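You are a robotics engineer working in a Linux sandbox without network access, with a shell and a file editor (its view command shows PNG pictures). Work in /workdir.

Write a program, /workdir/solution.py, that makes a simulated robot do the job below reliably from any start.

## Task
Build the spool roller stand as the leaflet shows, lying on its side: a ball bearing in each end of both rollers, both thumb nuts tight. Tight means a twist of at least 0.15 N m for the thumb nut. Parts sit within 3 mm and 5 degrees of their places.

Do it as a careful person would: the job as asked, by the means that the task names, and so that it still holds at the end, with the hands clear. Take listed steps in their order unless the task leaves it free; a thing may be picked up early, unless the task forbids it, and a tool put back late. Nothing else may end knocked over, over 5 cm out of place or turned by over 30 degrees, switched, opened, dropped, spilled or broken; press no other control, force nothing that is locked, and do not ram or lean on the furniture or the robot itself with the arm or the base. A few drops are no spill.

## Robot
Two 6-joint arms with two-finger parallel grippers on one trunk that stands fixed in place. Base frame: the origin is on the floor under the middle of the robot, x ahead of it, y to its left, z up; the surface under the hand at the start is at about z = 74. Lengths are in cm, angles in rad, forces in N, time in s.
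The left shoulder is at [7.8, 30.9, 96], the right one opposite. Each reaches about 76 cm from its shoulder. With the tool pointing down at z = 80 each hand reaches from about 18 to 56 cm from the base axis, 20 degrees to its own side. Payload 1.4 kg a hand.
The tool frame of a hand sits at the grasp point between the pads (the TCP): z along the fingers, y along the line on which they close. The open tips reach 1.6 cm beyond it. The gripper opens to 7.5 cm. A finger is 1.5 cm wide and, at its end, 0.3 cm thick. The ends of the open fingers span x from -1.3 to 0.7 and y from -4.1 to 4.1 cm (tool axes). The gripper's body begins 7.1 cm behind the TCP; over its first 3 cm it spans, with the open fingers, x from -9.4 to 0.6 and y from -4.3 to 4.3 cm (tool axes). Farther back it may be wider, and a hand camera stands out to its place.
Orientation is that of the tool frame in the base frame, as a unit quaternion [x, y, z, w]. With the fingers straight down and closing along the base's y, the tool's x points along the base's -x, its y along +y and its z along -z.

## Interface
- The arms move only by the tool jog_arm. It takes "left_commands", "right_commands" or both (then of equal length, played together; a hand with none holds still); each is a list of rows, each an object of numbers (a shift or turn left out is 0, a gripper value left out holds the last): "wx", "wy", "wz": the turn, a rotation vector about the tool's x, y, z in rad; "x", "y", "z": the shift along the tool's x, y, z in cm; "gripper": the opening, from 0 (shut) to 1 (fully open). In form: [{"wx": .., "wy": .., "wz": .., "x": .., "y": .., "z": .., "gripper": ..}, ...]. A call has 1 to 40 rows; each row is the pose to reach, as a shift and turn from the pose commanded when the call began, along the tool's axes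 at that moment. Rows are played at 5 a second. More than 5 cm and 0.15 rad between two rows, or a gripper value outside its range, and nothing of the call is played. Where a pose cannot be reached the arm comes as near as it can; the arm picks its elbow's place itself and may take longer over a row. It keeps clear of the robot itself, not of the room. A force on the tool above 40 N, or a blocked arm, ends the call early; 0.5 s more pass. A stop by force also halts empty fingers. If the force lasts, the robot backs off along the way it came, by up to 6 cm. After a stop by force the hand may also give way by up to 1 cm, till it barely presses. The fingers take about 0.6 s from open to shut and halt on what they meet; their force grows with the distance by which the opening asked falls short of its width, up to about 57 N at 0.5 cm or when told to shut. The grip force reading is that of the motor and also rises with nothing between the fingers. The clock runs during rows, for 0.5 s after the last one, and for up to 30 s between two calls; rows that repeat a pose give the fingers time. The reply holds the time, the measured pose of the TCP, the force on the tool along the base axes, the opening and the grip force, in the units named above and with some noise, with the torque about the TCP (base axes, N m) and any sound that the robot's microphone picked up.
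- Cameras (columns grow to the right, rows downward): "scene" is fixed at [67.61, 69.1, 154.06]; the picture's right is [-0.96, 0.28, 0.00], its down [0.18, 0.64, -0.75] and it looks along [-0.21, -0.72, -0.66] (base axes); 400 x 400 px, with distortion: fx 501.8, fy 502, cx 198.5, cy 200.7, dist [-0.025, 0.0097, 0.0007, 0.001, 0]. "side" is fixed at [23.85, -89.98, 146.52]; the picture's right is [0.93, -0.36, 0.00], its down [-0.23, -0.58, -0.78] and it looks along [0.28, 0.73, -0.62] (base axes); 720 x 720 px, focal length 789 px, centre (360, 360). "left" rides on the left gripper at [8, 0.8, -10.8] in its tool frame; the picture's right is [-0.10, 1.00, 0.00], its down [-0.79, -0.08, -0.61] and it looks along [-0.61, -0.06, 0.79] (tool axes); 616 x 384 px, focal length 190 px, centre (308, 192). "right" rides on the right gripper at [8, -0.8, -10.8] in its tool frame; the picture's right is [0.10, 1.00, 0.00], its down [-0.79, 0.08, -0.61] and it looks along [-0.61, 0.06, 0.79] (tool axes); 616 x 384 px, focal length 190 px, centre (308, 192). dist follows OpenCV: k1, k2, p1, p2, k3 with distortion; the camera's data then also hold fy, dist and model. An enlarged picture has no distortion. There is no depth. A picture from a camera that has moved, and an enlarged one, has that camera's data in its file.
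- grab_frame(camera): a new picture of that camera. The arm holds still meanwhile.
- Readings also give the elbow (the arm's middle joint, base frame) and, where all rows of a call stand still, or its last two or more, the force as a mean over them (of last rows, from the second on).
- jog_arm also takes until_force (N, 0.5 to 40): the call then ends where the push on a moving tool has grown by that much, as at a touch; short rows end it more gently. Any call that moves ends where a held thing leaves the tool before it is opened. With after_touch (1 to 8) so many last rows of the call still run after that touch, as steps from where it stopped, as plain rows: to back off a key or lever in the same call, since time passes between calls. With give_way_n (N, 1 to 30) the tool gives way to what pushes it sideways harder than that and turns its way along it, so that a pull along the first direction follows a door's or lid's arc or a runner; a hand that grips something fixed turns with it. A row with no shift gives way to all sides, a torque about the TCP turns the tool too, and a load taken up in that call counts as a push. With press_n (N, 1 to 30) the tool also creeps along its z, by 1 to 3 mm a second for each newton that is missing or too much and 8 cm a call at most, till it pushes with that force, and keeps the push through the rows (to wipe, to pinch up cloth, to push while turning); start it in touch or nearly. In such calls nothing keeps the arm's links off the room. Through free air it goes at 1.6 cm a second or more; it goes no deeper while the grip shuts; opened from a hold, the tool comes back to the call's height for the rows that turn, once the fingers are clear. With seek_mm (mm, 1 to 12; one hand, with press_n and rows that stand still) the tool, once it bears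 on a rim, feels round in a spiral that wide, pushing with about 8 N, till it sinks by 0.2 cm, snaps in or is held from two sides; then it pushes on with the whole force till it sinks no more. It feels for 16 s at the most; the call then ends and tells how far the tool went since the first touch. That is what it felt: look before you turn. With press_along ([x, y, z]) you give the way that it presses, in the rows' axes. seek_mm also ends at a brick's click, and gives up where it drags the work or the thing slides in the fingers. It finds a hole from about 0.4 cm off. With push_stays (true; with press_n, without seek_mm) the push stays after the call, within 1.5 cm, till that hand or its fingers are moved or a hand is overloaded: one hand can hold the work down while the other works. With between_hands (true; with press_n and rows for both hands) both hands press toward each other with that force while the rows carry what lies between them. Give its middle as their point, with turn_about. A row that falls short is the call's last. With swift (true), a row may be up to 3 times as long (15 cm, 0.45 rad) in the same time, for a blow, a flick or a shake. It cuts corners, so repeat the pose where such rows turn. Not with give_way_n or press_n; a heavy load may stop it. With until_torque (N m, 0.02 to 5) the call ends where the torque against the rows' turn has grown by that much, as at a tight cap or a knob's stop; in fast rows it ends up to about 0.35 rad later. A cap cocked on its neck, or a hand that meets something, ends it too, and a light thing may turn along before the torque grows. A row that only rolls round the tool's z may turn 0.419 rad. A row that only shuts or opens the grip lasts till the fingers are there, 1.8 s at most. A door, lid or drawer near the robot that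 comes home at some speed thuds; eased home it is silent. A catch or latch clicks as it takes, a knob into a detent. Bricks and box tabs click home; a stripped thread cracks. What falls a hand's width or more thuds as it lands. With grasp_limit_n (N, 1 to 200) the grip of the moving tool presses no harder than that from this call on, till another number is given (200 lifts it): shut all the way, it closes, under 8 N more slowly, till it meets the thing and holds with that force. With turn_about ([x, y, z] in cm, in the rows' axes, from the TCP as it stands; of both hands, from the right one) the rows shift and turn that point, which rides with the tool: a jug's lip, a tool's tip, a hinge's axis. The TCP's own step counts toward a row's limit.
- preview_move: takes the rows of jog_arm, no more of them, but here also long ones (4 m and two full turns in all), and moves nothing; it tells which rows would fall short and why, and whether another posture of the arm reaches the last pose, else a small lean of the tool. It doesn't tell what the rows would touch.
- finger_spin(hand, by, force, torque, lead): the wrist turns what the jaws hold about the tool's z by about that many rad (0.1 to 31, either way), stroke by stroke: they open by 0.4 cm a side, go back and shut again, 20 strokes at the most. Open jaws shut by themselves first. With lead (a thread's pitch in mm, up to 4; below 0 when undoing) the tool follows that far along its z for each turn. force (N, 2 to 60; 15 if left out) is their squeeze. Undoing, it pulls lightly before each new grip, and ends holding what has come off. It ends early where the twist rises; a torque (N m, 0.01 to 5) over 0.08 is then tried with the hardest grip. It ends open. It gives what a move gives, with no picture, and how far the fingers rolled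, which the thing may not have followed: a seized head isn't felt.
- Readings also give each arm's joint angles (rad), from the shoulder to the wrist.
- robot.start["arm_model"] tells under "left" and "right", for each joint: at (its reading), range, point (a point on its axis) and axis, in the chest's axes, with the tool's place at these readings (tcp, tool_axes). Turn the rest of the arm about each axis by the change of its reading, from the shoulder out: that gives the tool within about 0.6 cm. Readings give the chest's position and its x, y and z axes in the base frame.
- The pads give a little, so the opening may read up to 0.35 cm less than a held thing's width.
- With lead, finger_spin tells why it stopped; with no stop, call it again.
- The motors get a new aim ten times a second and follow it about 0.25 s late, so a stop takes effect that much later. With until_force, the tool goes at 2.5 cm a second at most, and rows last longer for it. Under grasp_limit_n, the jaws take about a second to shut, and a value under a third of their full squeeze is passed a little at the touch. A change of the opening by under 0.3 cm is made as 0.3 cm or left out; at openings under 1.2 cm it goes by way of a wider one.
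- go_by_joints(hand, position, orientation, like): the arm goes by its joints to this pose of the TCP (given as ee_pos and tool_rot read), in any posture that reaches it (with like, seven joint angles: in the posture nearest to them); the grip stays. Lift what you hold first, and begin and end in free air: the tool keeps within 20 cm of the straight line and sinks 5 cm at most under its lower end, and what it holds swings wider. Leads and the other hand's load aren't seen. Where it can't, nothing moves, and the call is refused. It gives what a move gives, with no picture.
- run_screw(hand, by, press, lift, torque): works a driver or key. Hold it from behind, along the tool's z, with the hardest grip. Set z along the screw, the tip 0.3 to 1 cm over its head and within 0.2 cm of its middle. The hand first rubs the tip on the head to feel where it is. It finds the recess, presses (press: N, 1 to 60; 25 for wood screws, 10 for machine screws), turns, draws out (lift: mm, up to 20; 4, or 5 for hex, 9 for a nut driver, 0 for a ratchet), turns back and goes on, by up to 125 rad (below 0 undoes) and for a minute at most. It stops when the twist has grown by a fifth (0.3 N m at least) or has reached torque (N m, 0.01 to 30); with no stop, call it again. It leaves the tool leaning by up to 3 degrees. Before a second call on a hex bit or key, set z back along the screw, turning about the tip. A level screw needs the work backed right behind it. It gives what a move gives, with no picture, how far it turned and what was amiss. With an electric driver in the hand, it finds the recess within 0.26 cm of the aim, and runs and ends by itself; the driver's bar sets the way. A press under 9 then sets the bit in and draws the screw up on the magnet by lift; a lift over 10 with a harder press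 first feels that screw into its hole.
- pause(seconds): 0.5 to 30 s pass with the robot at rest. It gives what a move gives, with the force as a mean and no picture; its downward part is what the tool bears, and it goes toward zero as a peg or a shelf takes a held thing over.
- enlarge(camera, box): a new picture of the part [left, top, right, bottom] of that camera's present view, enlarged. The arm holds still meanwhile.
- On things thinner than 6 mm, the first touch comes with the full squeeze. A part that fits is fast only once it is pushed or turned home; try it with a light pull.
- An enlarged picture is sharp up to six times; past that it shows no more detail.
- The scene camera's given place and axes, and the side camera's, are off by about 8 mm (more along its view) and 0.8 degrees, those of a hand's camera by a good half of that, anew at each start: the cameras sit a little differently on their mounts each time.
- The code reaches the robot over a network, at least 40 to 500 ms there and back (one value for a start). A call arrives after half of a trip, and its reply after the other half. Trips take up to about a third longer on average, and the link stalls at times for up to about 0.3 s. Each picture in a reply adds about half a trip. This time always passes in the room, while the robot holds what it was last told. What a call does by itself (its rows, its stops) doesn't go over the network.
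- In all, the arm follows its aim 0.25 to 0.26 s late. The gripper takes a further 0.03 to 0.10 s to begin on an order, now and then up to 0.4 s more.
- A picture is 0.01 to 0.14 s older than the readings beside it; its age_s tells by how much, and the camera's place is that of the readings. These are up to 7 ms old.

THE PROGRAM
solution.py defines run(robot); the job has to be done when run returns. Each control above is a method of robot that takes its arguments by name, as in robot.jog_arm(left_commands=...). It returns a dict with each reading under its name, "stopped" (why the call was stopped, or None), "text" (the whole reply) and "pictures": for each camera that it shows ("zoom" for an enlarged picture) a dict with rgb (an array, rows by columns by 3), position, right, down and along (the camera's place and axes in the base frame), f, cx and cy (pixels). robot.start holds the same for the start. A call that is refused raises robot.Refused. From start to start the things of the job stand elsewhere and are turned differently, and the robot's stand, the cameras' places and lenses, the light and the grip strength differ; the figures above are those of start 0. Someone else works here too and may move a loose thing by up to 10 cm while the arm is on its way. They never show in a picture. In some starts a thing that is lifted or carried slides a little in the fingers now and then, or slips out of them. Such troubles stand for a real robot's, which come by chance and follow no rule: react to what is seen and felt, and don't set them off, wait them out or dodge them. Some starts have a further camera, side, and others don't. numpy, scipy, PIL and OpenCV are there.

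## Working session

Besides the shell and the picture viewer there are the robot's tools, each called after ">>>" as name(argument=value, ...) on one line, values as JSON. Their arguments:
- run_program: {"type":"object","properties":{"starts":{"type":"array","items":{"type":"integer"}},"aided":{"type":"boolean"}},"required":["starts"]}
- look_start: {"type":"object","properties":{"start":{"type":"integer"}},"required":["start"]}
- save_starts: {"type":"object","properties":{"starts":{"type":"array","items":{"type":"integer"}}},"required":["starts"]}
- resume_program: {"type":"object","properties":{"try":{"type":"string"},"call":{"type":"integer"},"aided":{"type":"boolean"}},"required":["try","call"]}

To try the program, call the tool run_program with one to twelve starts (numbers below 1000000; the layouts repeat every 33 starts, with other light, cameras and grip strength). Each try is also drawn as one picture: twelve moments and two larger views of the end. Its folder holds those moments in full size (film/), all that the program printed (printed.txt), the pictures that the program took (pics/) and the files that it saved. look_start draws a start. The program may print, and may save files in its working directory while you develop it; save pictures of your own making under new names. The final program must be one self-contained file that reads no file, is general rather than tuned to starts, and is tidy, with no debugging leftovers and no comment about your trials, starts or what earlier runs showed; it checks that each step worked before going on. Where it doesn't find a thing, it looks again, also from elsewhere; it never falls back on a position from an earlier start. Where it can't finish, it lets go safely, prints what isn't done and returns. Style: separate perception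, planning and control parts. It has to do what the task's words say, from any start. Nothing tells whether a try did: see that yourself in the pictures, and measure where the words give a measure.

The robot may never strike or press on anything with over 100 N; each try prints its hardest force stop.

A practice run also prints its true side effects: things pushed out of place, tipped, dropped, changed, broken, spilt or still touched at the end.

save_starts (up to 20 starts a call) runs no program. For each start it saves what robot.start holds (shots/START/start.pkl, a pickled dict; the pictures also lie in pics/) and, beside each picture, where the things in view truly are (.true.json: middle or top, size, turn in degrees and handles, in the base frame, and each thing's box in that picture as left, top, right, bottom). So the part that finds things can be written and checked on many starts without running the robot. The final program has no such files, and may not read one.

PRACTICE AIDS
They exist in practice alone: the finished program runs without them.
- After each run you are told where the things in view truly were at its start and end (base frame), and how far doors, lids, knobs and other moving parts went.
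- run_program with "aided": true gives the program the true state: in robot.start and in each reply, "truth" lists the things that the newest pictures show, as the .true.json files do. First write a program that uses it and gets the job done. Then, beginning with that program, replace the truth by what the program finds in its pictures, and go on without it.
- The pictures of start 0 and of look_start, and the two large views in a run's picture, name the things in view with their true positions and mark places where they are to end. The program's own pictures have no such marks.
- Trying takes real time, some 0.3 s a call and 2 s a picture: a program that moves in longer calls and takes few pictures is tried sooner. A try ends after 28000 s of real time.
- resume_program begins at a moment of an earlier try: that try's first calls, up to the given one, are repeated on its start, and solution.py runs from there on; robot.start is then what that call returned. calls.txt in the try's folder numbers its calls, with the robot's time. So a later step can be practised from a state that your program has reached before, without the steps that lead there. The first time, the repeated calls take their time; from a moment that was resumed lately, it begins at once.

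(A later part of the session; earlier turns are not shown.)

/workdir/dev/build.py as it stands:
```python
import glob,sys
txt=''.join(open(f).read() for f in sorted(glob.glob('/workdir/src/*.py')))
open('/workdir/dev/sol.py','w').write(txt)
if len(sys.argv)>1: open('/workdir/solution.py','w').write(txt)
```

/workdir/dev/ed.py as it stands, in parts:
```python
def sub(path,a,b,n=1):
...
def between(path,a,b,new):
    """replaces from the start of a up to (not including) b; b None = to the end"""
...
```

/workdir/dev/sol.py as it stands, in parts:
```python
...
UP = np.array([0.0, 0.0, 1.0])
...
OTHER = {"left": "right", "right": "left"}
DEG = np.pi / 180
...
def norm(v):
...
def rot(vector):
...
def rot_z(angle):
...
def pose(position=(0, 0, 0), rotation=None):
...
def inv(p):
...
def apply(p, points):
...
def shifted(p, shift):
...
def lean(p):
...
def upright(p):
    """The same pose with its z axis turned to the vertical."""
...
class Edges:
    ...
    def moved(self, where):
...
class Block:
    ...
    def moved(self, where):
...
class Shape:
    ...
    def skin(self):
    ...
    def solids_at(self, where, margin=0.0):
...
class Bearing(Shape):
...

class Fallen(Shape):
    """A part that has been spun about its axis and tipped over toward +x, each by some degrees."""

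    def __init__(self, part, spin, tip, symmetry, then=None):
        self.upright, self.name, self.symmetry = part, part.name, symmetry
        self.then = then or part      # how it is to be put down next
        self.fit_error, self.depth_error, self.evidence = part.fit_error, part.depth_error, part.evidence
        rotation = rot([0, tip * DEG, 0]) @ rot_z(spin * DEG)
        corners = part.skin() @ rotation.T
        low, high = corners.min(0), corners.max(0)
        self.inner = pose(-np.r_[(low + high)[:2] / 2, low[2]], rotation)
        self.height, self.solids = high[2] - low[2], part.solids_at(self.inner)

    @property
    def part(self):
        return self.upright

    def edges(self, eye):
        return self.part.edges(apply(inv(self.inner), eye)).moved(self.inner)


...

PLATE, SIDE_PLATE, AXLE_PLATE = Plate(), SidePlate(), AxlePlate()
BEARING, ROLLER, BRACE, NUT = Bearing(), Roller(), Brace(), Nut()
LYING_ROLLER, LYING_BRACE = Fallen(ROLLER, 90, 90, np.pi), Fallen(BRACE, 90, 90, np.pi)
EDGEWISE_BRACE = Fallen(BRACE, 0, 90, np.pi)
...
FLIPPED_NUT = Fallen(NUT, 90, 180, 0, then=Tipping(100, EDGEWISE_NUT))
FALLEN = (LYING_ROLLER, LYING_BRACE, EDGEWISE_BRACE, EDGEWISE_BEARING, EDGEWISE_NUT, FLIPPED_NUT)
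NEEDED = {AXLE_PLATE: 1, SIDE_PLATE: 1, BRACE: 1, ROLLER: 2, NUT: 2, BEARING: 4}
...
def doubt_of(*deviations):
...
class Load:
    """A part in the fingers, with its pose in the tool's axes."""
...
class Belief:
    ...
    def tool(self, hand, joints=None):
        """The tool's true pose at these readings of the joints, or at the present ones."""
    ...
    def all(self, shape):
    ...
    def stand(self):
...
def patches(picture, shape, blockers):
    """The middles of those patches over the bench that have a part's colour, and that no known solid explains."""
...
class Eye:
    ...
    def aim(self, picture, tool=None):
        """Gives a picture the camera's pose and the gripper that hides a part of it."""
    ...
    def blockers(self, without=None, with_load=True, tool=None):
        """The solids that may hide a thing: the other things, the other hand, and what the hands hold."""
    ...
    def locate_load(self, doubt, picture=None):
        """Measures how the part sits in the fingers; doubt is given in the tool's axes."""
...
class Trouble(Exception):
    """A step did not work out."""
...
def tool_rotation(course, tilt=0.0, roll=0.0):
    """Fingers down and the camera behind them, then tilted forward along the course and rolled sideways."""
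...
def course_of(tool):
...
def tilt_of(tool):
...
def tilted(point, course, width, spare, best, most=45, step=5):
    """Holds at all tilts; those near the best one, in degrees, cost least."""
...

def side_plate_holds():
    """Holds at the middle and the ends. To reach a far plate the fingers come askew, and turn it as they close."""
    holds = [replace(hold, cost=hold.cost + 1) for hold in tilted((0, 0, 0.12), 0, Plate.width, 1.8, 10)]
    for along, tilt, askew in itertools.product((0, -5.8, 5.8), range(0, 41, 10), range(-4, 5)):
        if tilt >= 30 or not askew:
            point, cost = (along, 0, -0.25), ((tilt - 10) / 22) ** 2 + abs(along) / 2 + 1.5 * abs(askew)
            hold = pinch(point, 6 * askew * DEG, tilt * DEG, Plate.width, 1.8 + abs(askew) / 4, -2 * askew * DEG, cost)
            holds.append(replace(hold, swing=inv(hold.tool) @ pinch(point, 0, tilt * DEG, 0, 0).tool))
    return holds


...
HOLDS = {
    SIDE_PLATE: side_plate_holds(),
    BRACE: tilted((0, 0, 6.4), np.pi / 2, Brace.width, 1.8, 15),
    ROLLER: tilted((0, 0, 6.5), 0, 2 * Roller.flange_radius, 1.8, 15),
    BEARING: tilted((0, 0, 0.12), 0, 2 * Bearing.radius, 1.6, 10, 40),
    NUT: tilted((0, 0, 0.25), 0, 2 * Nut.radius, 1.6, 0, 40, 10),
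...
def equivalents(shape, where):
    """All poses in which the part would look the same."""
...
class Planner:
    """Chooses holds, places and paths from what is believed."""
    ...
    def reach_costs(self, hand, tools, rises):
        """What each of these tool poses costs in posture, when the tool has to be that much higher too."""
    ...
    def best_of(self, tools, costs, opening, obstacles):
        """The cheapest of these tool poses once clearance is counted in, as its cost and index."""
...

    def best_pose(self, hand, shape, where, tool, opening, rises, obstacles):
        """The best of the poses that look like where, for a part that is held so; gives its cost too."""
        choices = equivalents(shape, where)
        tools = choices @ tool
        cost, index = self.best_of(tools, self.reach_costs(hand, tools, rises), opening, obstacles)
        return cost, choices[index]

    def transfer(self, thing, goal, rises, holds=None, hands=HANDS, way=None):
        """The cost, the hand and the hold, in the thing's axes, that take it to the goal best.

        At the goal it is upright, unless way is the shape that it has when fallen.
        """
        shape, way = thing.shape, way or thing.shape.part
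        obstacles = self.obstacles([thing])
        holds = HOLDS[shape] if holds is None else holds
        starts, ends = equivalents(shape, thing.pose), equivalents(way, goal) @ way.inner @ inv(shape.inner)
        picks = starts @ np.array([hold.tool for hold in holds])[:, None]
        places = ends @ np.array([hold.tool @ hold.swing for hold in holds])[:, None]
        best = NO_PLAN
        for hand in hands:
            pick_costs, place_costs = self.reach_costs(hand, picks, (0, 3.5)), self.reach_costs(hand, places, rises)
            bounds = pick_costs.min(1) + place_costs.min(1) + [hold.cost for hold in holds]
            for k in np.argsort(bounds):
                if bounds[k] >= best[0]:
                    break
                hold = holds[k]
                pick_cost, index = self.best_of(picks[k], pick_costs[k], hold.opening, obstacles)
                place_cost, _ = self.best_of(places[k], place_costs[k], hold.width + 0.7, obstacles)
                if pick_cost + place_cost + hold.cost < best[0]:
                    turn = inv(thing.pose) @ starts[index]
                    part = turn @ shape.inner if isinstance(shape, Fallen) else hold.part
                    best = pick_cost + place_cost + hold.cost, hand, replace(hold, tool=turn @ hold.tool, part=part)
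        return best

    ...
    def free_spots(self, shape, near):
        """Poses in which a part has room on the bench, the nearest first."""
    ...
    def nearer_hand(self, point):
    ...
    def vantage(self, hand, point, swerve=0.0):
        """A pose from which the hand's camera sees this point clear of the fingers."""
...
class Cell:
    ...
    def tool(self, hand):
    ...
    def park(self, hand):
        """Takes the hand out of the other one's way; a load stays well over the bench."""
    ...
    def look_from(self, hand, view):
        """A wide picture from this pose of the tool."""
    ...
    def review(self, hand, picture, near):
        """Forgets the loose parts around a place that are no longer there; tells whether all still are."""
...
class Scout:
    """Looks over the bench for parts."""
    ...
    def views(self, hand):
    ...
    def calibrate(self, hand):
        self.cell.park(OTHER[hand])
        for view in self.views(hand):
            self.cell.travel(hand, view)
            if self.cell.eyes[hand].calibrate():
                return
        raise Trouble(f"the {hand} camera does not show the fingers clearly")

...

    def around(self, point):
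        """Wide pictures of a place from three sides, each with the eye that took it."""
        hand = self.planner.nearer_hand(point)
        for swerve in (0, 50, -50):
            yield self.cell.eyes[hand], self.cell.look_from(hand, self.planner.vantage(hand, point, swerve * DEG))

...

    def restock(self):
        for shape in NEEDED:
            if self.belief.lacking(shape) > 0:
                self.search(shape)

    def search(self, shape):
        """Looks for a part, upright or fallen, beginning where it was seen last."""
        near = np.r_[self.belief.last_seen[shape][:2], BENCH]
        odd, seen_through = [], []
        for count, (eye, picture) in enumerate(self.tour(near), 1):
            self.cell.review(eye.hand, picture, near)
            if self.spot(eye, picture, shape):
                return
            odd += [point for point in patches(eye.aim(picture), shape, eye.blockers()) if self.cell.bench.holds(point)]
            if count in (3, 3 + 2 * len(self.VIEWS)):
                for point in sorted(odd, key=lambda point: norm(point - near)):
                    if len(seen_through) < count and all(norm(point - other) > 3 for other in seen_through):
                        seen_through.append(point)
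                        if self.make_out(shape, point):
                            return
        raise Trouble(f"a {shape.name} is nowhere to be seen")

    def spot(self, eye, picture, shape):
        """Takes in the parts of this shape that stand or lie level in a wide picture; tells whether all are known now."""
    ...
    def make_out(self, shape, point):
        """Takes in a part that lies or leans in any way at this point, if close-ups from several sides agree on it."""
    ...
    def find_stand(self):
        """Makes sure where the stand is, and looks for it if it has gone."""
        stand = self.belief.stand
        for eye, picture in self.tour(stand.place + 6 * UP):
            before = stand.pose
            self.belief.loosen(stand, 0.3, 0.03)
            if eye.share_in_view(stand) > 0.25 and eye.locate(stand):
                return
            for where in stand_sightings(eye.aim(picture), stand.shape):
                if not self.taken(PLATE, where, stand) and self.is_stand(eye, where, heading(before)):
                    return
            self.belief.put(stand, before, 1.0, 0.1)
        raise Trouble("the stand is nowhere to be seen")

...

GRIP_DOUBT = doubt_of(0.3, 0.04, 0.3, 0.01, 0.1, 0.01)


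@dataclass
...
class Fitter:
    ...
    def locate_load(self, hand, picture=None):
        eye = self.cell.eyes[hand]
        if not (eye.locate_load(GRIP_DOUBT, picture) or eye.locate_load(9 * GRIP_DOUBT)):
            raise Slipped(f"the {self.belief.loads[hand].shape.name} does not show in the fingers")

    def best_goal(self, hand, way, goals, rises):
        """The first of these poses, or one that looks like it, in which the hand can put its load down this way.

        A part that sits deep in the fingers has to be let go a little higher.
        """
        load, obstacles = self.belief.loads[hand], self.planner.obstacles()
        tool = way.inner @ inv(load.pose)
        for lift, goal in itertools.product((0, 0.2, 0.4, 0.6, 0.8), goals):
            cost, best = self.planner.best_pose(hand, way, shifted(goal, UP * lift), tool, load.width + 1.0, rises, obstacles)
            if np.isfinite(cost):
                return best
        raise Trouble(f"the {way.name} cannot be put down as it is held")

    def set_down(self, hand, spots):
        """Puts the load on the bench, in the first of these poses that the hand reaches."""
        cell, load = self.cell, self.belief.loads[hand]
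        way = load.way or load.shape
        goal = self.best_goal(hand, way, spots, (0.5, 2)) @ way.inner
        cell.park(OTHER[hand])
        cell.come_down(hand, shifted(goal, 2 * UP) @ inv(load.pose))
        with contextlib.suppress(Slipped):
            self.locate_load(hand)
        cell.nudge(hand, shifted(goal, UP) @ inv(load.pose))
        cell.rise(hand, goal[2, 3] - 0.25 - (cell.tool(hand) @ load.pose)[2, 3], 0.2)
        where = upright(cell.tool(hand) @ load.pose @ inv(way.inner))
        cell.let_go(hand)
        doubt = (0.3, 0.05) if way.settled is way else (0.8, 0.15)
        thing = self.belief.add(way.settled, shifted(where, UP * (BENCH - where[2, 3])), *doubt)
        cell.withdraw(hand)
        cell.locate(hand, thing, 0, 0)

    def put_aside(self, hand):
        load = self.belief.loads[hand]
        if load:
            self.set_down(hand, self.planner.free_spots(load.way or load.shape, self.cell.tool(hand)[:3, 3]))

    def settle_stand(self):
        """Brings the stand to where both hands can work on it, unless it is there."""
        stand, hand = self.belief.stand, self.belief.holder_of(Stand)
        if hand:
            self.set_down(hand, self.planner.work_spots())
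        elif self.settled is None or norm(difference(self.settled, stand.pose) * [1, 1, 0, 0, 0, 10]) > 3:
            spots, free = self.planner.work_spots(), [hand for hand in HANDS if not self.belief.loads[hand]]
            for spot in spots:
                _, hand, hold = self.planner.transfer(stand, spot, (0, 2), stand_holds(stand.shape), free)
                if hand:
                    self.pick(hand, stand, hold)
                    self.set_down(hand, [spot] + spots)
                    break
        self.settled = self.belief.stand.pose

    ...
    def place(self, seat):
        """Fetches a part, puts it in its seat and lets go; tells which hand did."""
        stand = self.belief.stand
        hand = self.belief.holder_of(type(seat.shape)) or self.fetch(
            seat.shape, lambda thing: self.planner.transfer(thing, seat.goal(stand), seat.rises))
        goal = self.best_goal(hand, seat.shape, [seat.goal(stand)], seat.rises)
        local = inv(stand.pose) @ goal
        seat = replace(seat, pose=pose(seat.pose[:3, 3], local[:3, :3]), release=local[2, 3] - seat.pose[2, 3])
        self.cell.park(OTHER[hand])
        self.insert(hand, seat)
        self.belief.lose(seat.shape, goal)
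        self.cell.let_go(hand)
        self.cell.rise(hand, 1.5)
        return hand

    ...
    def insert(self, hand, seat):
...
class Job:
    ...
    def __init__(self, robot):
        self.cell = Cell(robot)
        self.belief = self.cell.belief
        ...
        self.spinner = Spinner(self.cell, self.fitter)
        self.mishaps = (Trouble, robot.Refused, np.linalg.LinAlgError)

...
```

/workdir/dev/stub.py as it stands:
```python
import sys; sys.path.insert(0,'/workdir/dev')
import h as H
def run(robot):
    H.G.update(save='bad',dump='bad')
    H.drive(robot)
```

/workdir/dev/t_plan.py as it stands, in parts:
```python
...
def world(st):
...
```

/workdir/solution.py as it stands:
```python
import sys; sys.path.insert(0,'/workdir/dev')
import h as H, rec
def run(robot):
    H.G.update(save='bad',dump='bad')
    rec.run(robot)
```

```bash
cd /workdir && cat > /tmp/e1.py <<'EOF'
import sys; sys.path.insert(0,'/workdir/dev')
from ed import sub, between
between('b_s','class Fallen(Shape):','PLATE, SIDE_PLATE, AXLE_PLATE =','''def tipped(tip, spin=90):
    """The rotation that spins a part about its axis and tips it over toward +x, each by some degrees."""
    return rot([0, tip * DEG, 0]) @ rot_z(spin * DEG)


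class Fallen(Shape):
    """A part that lies on the bench in another way than upright."""

    def __init__(self, part, rotation, symmetry, then=None):
        self.upright, self.name, self.symmetry = part, part.name, symmetry
        self.then = then or part      # how it is to be put down next
        self.fit_error, self.depth_error, self.evidence = part.fit_error, part.depth_error, part.evidence
        corners = part.skin() @ rotation.T
        low, high = corners.min(0), corners.max(0)
        self.inner = pose(-np.r_[(low + high)[:2] / 2, low[2]], rotation)
        self.height, self.solids = high[2] - low[2], part.solids_at(self.inner)

    @property
    def part(self):
        return self.upright

    def edges(self, eye):
        return self.part.edges(apply(inv(self.inner), eye)).moved(self.inner)


class Tipping(Fallen):
    """A part that the hand cannot turn as far as it should before letting go: it falls the rest of the way."""

    def __init__(self, rotation, into):
        super().__init__(into.part, rotation, 2 * np.pi, into)

    @property
    def settled(self):
        return self.then


''')
between('b_s','LYING_ROLLER, LYING_BRACE =','FALLEN = (','''LYING_ROLLER, LYING_BRACE = Fallen(ROLLER, tipped(90), np.pi), Fallen(BRACE, tipped(90), np.pi)
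EDGEWISE_BRACE = Fallen(BRACE, tipped(90, spin=0), np.pi)
EDGEWISE_BEARING = Fallen(BEARING, tipped(90), np.pi, then=Tipping(tipped(30), BEARING))
EDGEWISE_NUT = Fallen(NUT, tipped(90), 2 * np.pi, then=Tipping(tipped(25), NUT))
FLIPPED_NUT = Fallen(NUT, tipped(180), 0, then=Tipping(tipped(100), EDGEWISE_NUT))
''')
sub('f_','''def side_plate_holds():''','''def bearing_holds():
    """The steepest holds are a last resort, as the camera sees little of the bearing's face in them."""
    holds = tilted((0, 0, 0.12), 0, 2 * Bearing.radius, 1.6, 10, 40)
    return [replace(hold, cost=hold.cost + 3 * (tilt_of(hold.tool) > 32 * DEG)) for hold in holds]


def side_plate_holds():''')
sub('f_','BEARING: tilted((0, 0, 0.12), 0, 2 * Bearing.radius, 1.6, 10, 40),','BEARING: bearing_holds(),')
between('f_','    def best_pose(self','    def transfer(self','''    def best_goal(self, hand, way, goals, rises):
        """The first of these poses, or one that looks like it, in which the hand can put its load down this way.

        A part that sits deep in the fingers has to be let go a little higher. Gives None if no pose will do.
        """
        load, obstacles = self.belief.loads[hand], self.obstacles()
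        for lift, goal in itertools.product((0, 0.2, 0.4, 0.6, 0.8), goals):
            choices = equivalents(way, shifted(goal, UP * lift))
            tools = choices @ way.inner @ inv(load.pose)
            cost, index = self.best_of(tools, self.reach_costs(hand, tools, rises), load.width + 1.0, obstacles)
            if np.isfinite(cost):
                return choices[index]
        return None

    def landing(self, hand, spots):
        """The way in which the load is to be put on the bench, and its pose there, in the first spot that will do.

        One that has turned too far in the fingers has to be let go leaning.
        """
        load = self.belief.loads[hand]
        proper = load.way or load.shape
        tilt = np.clip(tilt_of(proper.inner @ inv(load.pose)), -20 * DEG, 35 * DEG)
        spots = spots + self.free_spots(proper, self.belief.tool(hand)[:3, 3])
        leaning = Tipping(tool_rotation(0, tilt) @ load.pose[:3, :3], proper.settled)
        turned = [spot @ pose(rotation=rot_z(turn * DEG)) for spot in spots for turn in (0, 60, -60)]
        for way, goals in ((proper, spots), (leaning, turned)):
            goal = self.best_goal(hand, way, goals, (0.5, 2))
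            if goal is not None:
                return way, goal @ way.inner
        raise Trouble(f"the {load.shape.name} cannot be put down as it is held")

''')
between('j_','    def best_goal(self','        cell.park(OTHER[hand])\n        cell.come_down','''    def set_down(self, hand, spots):
        """Puts the load on the bench, in the first of these poses that the hand reaches, or else in a free spot."""
        cell, load = self.cell, self.belief.loads[hand]
        way, goal = self.planner.landing(hand, spots)
''')
between('j_','    def put_aside(self','    def settle_stand','''    def put_aside(self, hand):
        if self.belief.loads[hand]:
            self.set_down(hand, [])

''')
sub('j_','''        goal = self.best_goal(hand, seat.shape, [seat.goal(stand)], seat.rises)
''','''        goal = self.planner.best_goal(hand, seat.shape, [seat.goal(stand)], seat.rises)
        if goal is None:
            self.put_aside(hand)
            raise Trouble(f"the {seat.shape.name} cannot be fitted as it was held")
''')
sub('j_','''0.01, 0.1, 0.01)
''','''0.01, 0.1, 0.01)
SLIP_DOUBT = doubt_of(0.9, 0.12, 0.9, 0.08, 0.3, 0.08)
''')
sub('j_','eye.locate_load(9 * GRIP_DOUBT)','eye.locate_load(SLIP_DOUBT)')
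between('i_','    def around(self','    def restock','''    def shots(self, hand, views):
        """A wide picture from each of these poses that the hand gets to, with the eye that took it."""
        for view in views:
            with contextlib.suppress(Trouble):
                yield self.cell.eyes[hand], self.cell.look_from(hand, view)

    def around(self, point):
        """Wide pictures of a place from three sides."""
        hand = self.planner.nearer_hand(point)
        return self.shots(hand, [self.planner.vantage(hand, point, swerve * DEG) for swerve in (0, 50, -50)])

    def tour(self, point):
        """Wide pictures of all the bench, first of the half in which this place is."""
        first = self.planner.nearer_hand(point)
        for hand in (first, OTHER[first]):
            yield from self.shots(hand, self.views(hand))

''')
between('i_','        for count, (eye, picture) in enumerate(self.tour(near), 1):','        raise Trouble(f"a {shape.name} is nowhere','''        for shots, patience in ((self.around(near), 3), (self.tour(near), 12)):
            for eye, picture in shots:
                self.cell.review(eye.hand, picture, near)
                if self.spot(eye, picture, shape):
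                    return
                odd += filter(self.cell.bench.holds, patches(eye.aim(picture), shape, eye.blockers()))
            for point in sorted(odd, key=lambda point: norm(point - near)):
                if len(seen_through) < patience and all(norm(point - other) > 3 for other in seen_through):
                    seen_through.append(point)
                    if self.make_out(shape, point):
                        return
''')
sub('i_','''        for eye, picture in self.tour(stand.place + 6 * UP):''','''        for eye, picture in itertools.chain(self.around(stand.place + 6 * UP), self.tour(stand.place)):''')
sub('l_','(Trouble, robot.Refused, np.linalg.LinAlgError)','(Trouble, robot.Refused, ValueError, cv2.error)')
EOF
python3 /tmp/e1.py && python3 dev/build.py && sed -n 1,80p dev/t_plan.py && cat dev/drop.py && grep -n "best_pose" -r src dev/*.py | grep -v sol.py
```

```text
"""offline: plans the whole job on true layouts"""
import h as H, sol as S, numpy as np, pickle, lay, sys, time
N={'axle plate':S.AXLE_PLATE,'side plate':S.SIDE_PLATE,'cross brace':S.BRACE,'flanged roller':S.ROLLER,'ball bearing':S.BEARING,'thumb nut':S.NUT}
def world(st):
    b=S.Belief(pickle.load(open(f'/workdir/shots/{st}/start.pkl','rb'))); M=S.BenchMap(); P=S.Planner(b,M)
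    T=lay.truth(st); x0=min(t['centre'][0] for t in T)-5
    M.inland=M.cells[...,0]-min(x0,24); M.bare=(M.inland>0)&(M.cells[...,0]<76)
    for t in T:
        w=S.pose((*t['centre'][:2],t['foot_top_z'][0]),S.rot_z(t['yaw']*S.DEG))
        if t['name'] in N: b.add(N[t['name']],w,.1,.1)
        if t['name'] not in N: M.bare&=~np.all(np.abs(S.apply(S.inv(w),M.cells)[...,:2])<np.array(t['size'][:2])/2+.3,axis=-1)
    b.stand.shape=S.Stand(); M.room=M.distances(M.bare)-M.distances(~M.bare)
    return b,M,P
def gone(b,M,t):
    b.remove(t)
if __name__=='__main__':
  for st in map(int,sys.argv[1:]) if sys.argv[1:] else range(33):
    t0=time.time(); b,M,P=world(st); stand=b.stand; out=[]
    for spot in P.work_spots():
        c,h,hold=P.transfer(stand,spot,(0,2),S.stand_holds(stand.shape))
        if h: stand.pose=spot; out.append(f'ax {c:.1f}'); break
    out.append(f'({stand.place[0]:.0f},{stand.place[1]:.0f},{S.heading(stand.pose)/S.DEG%180:.0f}) {P.spot_costs(stand.pose[None])[0]:.1f} |')
    for seat in S.SEATS:
        o=[(P.transfer(t,seat.goal(stand),seat.rises),t) for t in b.all(seat.shape)]
        if o:
            p,t=min(o,key=lambda x:x[0][0]); gone(b,M,t)
            if p[0]>2: out.append(f'{seat.shape.name[:4]} {p[0]:.1f}')
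        stand.shape=stand.shape.plus(seat.shape,seat.pose)
    for end in S.ENDS:
        c,hold,sw=P.teamwork(stand.pose,end)
        if not sw: out.append('NO TEAM'); continue
        seat=S.seated(S.NUT,end,9.3,.75); goal=seat.goal(stand); partner=stand.pose@hold.tool
        holds=[S.replace(x,cost=P.sweep(sw.hand,goal[:3,3],[S.tilt_of(x.tool)],partner)[0]) for x in S.HOLDS[S.NUT] if S.tilt_of(x.tool)>-.01]
        plan=lambda t:P.transfer(t,goal,seat.rises,holds,[sw.hand])
        o=[(plan(t),t) for t in b.all(S.NUT)]; r=''
        if o:
            p,t=min(o,key=lambda x:x[0][0]); r=f'nut {p[0]:.1f}'+(f'@{S.tilt_of(t.pose@p[2].tool)/S.DEG:.0f}' if p[1] else '')
            if not p[1]:
                ok=[(t,s) for t in b.all(S.NUT) for s in P.free_spots(S.NUT,(t.place+stand.place)/2) if P.transfer(t,s,(0,2))[1] and plan(S.Thing(S.NUT,s))[1]]
                r='relay'+(str(ok[0][1][:2,3]) if ok else ' FAILS')
                if ok: t=ok[0][0]
            gone(b,M,t)
        out.append(f'| {sw.hand[0]} {c:.1f} h{S.tilt_of(stand.pose@hold.tool)/S.DEG:.0f} t{sw.tilt/S.DEG:.0f} s{sw.span/S.DEG:.0f} {r}')
        stand.shape=stand.shape.plus(S.NUT,seat.pose)
    print(st,*out,f'{time.time()-t0:.0f}s',flush=True)
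"""forced drops: landing statistics and recovery"""
import h as H, sol as S, numpy as np, traceback
NAME={S.BEARING:'bearing',S.NUT:'nut',S.ROLLER:'roller',S.BRACE:'brace',S.SIDE_PLATE:'side plate',S.AXLE_PLATE:'axle plate'}
_send=S.Arm.send
def send(self,commands,openings=S.KEEP):
    f=H.G.get('drop')
    if f is None or not self.belief.loads[self.hand] or len(commands)<12: return _send(self,commands,openings)
    H.G['drop']=None; k=int(f*(len(commands)-10))+1
    o=np.full(k+4,np.nan); o[k:]=self.belief.loads[self.hand].width+0.35
    _send(self,commands[:k+4],o); print(f'  DROP at row {k}/{len(commands)}',self.belief.tool(self.hand)[:3,3])
    return _send(self,[self.command]*5,0)
S.Arm.send=send
def truth(rob,shape):
    out=[]
    for cam in ('scene','side'):
        if cam in rob.start['pictures']:
            rob.grab_frame(camera=cam); out+=[t for t in rob.tr if NAME[shape] in t['name'] and 'holder' not in t['name'] and not any(S.norm(np.subtract(t['centre'],u['centre']))<.5 for u in out)]
    return out
def run(robot,order):
  with H.logged():
    rob=H.wrap_robot(robot); H.instrument(); job=S.Job(rob); b,c,F=job.belief,job.cell,job.fitter
    rng=np.random.default_rng(int(robot.start['left_ee_pos'][0]*1000+robot.start['right_ee_pos'][2]*100))
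    job.attempt(job.scout.survey); job.attempt(job.set_out)
    for n,shape in enumerate(order):
        H.save((job,n),f'{n:02d}'); print('STEP',n,shape.name)
        if not S.NEEDED[shape]: continue
        seat=[s for s in S.SEATS if s.shape is shape][rng.integers(2) if shape in (S.BEARING,S.ROLLER) else 0] if shape is not S.NUT else S.seated(S.NUT,-1,9.3,.75)
        plan=lambda t:c.planner.transfer(t,seat.goal(b.stand),seat.rises)
        try:
            def take():
                h=b.holder_of(type(shape)) or F.fetch(shape,plan); c.park(S.OTHER[h]); return h
            hand=job.attempt(take); old=b.all(shape); goal=F.best_goal(hand,shape,[seat.goal(b.stand)],seat.rises)
            H.G['drop']=rng.uniform()
            try: c.travel(hand,S.shifted(goal,S.UP*(seat.entry-seat.release+1.5))@S.inv(b.loads[hand].pose))
            except S.Trouble: pass
            job.with_both_hands(c.withdraw,c.park)
            T=[t for t in truth(rob,shape) if all(S.norm(o.place[:2]-t['centre'][:2])>2.2 for o in old)]
            print('  LANDED',shape.name,[(t['centre'],t['tilt'],t['foot_top_z']) for t in T],'stand',b.stand.place[:2])
            if T:
                try: H.shot(f'landed{n}','scene',T[0]['centre'],8)
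                except Exception as e: print(e)
            H.save((job,n),f'{n:02d}b')
            try: job.recover(False)
            except S.Trouble as e: print('  RESULT not found',e); S.NEEDED[shape]-=1; continue
            new=[t for t in b.all(shape) if t not in old]
            if any(isinstance(t.shape,S.Fallen) for t in new) or not all(plan(t)[1] for t in new) or any(t.place[2]>74.3 for t in new):
                all_=b.all; b.all=lambda s:[t for t in all_(s) if t not in old]
                try:
                    h=job.attempt(lambda:b.holder_of(type(shape)) or F.fetch(shape,plan)); print('  RESULT taken', [(t['centre'],t['tilt']) for t in truth(rob,shape) if t['foot_top_z'][0]>76])
                    F.put_aside(h)
                except S.Trouble as e: print('  RESULT not taken',e)
                finally: del b.all
            else: print('  RESULT found',[t.place for t in new])
        except (S.Trouble,robot.Refused) as e:
            print('  RESULT other',e); job.with_both_hands(c.withdraw,c.park)
    job.clear_hands(); print('DONE')
```

```bash
cd /workdir && cat > /tmp/e2.py <<'EOF'
import sys; sys.path.insert(0,'/workdir/dev')
from ed import sub, between
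between('f_','    def landing(self','    def transfer(self','''    def landings(self, hand, spots):
        """Ways and poses for putting the load on the bench; one that has turned far in the fingers has to lean at last."""
        load = self.belief.loads[hand]
        proper = load.way or load.shape
        yield proper, spots
        spots = self.free_spots(proper, self.belief.tool(hand)[:3, 3])
        yield proper, spots
        tilt = np.clip(tilt_of(proper.inner @ inv(load.pose)), -20 * DEG, 35 * DEG)
        yield Tipping(tool_rotation(0, tilt) @ load.pose[:3, :3], proper.settled), spots

    def landing(self, hand, spots):
        """The first way of putting the load on the bench that the hand can manage, and the part's pose there."""
        for way, goals in self.landings(hand, spots):
            goal = self.best_goal(hand, way, goals, (0.5, 2))
            if goal is not None:
                return way, goal @ way.inner
        raise Trouble(f"the {way.name} cannot be put down as it is held")

''')
EOF
python3 /tmp/e2.py && sed -i 's/F.best_goal(/c.planner.best_goal(/' dev/drop.py && python3 dev/build.py && cd dev && cat > t_land.py <<'EOF'
import h as H, sol as S, numpy as np, time
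from t_plan import world
b,M,P=world(3)
for shape,hold in ((S.BEARING,S.HOLDS[S.BEARING][5]),(S.NUT,S.HOLDS[S.NUT][5]),(S.ROLLER,S.HOLDS[S.ROLLER][5]),(S.BRACE,S.HOLDS[S.BRACE][5]),(S.SIDE_PLATE,S.HOLDS[S.SIDE_PLATE][5])):
  for tw in (0,45,-60,80):
    c=S.pose(S.FINGERTIPS); p=c@S.pose(rotation=S.rot([0,tw*S.DEG,0]))@S.inv(c)@S.inv(hold.tool)
    b.loads['left']=S.Load(shape,p,hold.width); t=time.time()
    try:
        way,goal=P.landing('left',[]); T=goal@S.inv(p)
        print(shape.name,tw,type(way).__name__,goal[:3,3],'lean %.0f tilt %.0f course %.0f'%(S.lean(goal)/S.DEG,S.tilt_of(T)/S.DEG,S.course_of(T)/S.DEG),'%.1fs'%(time.time()-t))
    except S.Trouble as e: print(shape.name,tw,e,'%.1fs'%(time.time()-t))
EOF
python3 t_land.py
```

```text
bearing 0 Bearing [33. 18. 74.] lean 0 tilt 10 course -30 0.1s
bearing 45 Tipping [32.88 18.   74.37] lean 20 tilt 35 course -0 1.8s
bearing -60 Tipping [33.17 18.   74.54] lean 30 tilt -20 course -0 1.0s
bearing 80 Tipping [32.71 18.   74.88] lean 55 tilt 35 course -0 0.7s
thumb nut 0 Nut [33. 18. 74.] lean 0 tilt 20 course -30 0.1s
thumb nut 45 Tipping [42.56 19.   74.34] lean 30 tilt 35 course -0 0.8s
thumb nut -60 Nut [33.  18.  74.2] lean 0 tilt -40 course -105 0.3s
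thumb nut 80 Tipping [42.22 19.   75.08] lean 65 tilt 35 course -0 0.7s
roller 0 Roller [33. 18. 74.] lean 0 tilt 10 course -30 0.1s
roller 45 Roller [33. 18. 74.] lean 0 tilt 55 course -75 0.1s
roller -60 Roller [33. 18. 74.] lean 0 tilt -50 course -105 0.1s
roller 80 Tipping [29.98 18.   75.54] lean 55 tilt 35 course -0 0.7s
cross brace 0 Brace [33. 18. 74.] lean 0 tilt 10 course -90 0.6s
cross brace 45 Brace [33. 18. 74.] lean 0 tilt 55 course -90 0.5s
cross brace -60 Brace [33. 18. 74.] lean 0 tilt -50 course -90 0.6s
cross brace 80 Tipping [29.27 18.   74.27] lean 55 tilt 35 course 0 3.8s
side plate 0 SidePlate [36. -3. 74.] lean 0 tilt 10 course -0 0.6s
side plate 45 Tipping [35.86 -3.   76.57] lean 20 tilt 35 course -0 3.3s
side plate -60 Tipping [36.17 -2.9  77.75] lean 30 tilt -20 course 30 3.8s
side plate 80 Tipping [35.67 -3.   80.14] lean 55 tilt 35 course -0 4.1s
```

```bash
cd /workdir/dev && (python3 t_plan.py $(seq 0 16) > /tmp/p1.txt & python3 t_plan.py $(seq 17 32) > /tmp/p2.txt; wait); cat /tmp/p1.txt /tmp/p2.txt | cut -c1-170; cd ..
```

```text
0 ax 2.5 (34,2,90) 0.4 | | r 0.8 h60 t30 s160 nut 0.4@20 | l 0.7 h60 t30 s160 relay[ 44. -20.] 15s
1 ax 0.1 (35,-3,90) 0.6 | | r 0.7 h60 t30 s160 nut 0.5@20 | l 0.8 h60 t30 s160 nut 1.6@40 13s
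2 ax 0.1 (35,-8,82) 0.6 | | r 0.8 h60 t30 s160 nut 0.4@20 | l 0.8 h60 t30 s160 nut 0.9@40 11s
3 ax 0.3 (34,-2,105) 0.6 | | r 0.9 h60 t30 s160 nut 1.6@40 | l 1.0 h60 t30 s160 nut 0.8@30 12s
4 ax 0.0 (33,-8,105) 1.5 | | r 0.9 h60 t30 s160 nut 0.5@20 | l 1.1 h50 t30 s160 nut 3.2@30 11s
5 ax 0.2 (33,11,75) 2.1 | | r 1.2 h50 t30 s160 nut 0.7@30 | l 0.8 h60 t20 s160 relay[ 40. -14.] 15s
6 ax 0.3 (39,0,90) 0.1 | | r 0.8 h60 t30 s160 nut 0.6@20 | l 0.8 h60 t30 s160 nut 0.9@40 14s
7 ax 0.0 (35,-1,75) 0.4 | | r 0.9 h60 t30 s160 nut 0.4@20 | l 0.9 h50 t30 s160 relay[ 29. -17.] 14s
8 ax 0.1 (42,0,90) 0.3 | | r 0.8 h60 t30 s160 nut 0.4@20 | l 0.8 h60 t30 s160 nut 2.4@-0 12s
9 ax 0.1 (34,-2,82) 0.5 | | r 0.8 h60 t30 s160 nut 0.4@20 | l 0.8 h60 t30 s160 nut 0.9@40 13s
10 ax 0.0 (38,0,90) 0.0 | | r 0.8 h60 t30 s160 nut 0.4@20 | l 0.8 h60 t30 s160 nut 0.4@20 12s
11 ax 0.1 (33,-6,105) 1.1 | | r 0.9 h60 t30 s160 nut 1.9@-0 | l 1.0 h50 t30 s160 relay[ 28. -20.] 14s
12 ax 0.0 (38,0,90) 0.0 | | r 0.8 h60 t30 s160 nut 0.4@20 | l 0.8 h60 t30 s160 nut 0.4@20 13s
13 ax 0.0 (36,-7,82) 0.4 | | r 0.9 h50 t30 s160 nut 0.9@30 | l 0.8 h60 t30 s160 nut 1.0@40 12s
14 ax 0.0 (42,7,105) 1.3 | | r 1.7 h50 t30 s140 nut 1.2@30 | l 0.9 h60 t30 s160 nut 1.0@40 14s
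15 ax 0.0 (37,-2,90) 0.1 | | r 0.7 h60 t30 s160 nut 0.4@20 | l 0.8 h60 t30 s160 nut 0.5@20 14s
16 ax 0.0 (44,-1,82) 0.6 | | r 0.9 h60 t30 s160 nut 0.4@20 | l 0.8 h60 t30 s160 nut 0.5@30 11s
17 ax 0.0 (38,1,90) 0.0 | | r 0.8 h60 t30 s160 nut 0.4@20 | l 0.8 h60 t30 s160 nut 0.5@20 12s
18 ax 0.2 (34,-4,82) 1.4 | | r 0.8 h60 t30 s160 nut 0.6@30 | l 0.8 h60 t30 s160 nut 2.9@30 12s
19 ax 0.5 (35,-2,98) 0.2 | | r 0.7 h60 t30 s160 nut 0.4@20 | l 0.9 h60 t30 s160 nut 2.1@40 12s
20 ax 0.1 (36,-5,82) 0.2 | | r 0.8 h60 t30 s160 nut 0.4@20 | l 0.8 h60 t30 s160 relay[ 48. -11.] 15s
21 ax 0.2 (33,-1,82) 1.0 | side 13.6 | r 0.8 h60 t30 s160 nut 0.4@20 | l 0.9 h50 t30 s160 nut 0.9@30 13s
22 ax 1.8 (36,6,98) 0.3 | side 3.6 | r 0.8 h60 t30 s160 nut 0.4@20 | l 0.8 h60 t30 s160 nut 0.6@20 13s
23 ax 0.0 (38,0,90) 0.0 | bear 2.2 bear 2.4 | r 0.8 h60 t30 s160 nut 0.4@20 | l 0.8 h60 t30 s160 relay[ 34. -16.] 15s
24 ax 0.0 (37,1,82) 0.1 | | r 0.9 h60 t30 s160 nut 0.4@20 | l 0.7 h60 t30 s160 nut 0.4@20 13s
25 ax 0.2 (44,1,98) 0.5 | | r 0.8 h60 t30 s160 nut 0.5@20 | l 0.9 h60 t30 s160 nut 0.5@30 12s
26 ax 0.0 (36,-6,82) 0.4 | | r 0.9 h60 t30 s160 nut 0.4@20 | l 0.8 h60 t30 s160 nut 0.4@20 13s
27 ax 0.0 (34,11,98) 1.2 | | r 1.0 h60 t30 s160 nut 0.7@30 | l 0.7 h60 t30 s160 nut 1.9@30 12s
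28 ax 0.1 (37,-3,82) 0.1 | side 7.7 | r 0.8 h60 t30 s160 nut 0.9@40 | l 0.7 h60 t30 s160 nut 0.4@20 12s
29 ax 0.0 (38,0,90) 0.0 | | r 0.8 h60 t30 s160 nut 0.4@20 | l 0.8 h60 t30 s160 nut 0.4@20 12s
30 ax 0.1 (38,-4,75) 0.4 | | r 0.9 h60 t30 s160 nut 0.4@20 | l 0.9 h60 t30 s160 nut 0.4@20 13s
31 ax 0.3 (38,0,90) 0.0 | side 9.5 | r 0.8 h60 t30 s160 nut 0.4@20 | l 0.8 h60 t30 s160 nut 1.0@40 13s
32 ax 0.3 (45,-2,75) 1.2 | | r 1.0 h60 t30 s160 nut 0.4@20 | l 1.0 h60 t30 s150 nut 1.0@30 13s
```

```bash
cd /workdir && cp dev/stub.py solution.py && df -h /workdir | tail -1 && du -sh runs
```

```text
/dev/vda        252G   26G   57G  31% /
24G	runs
```

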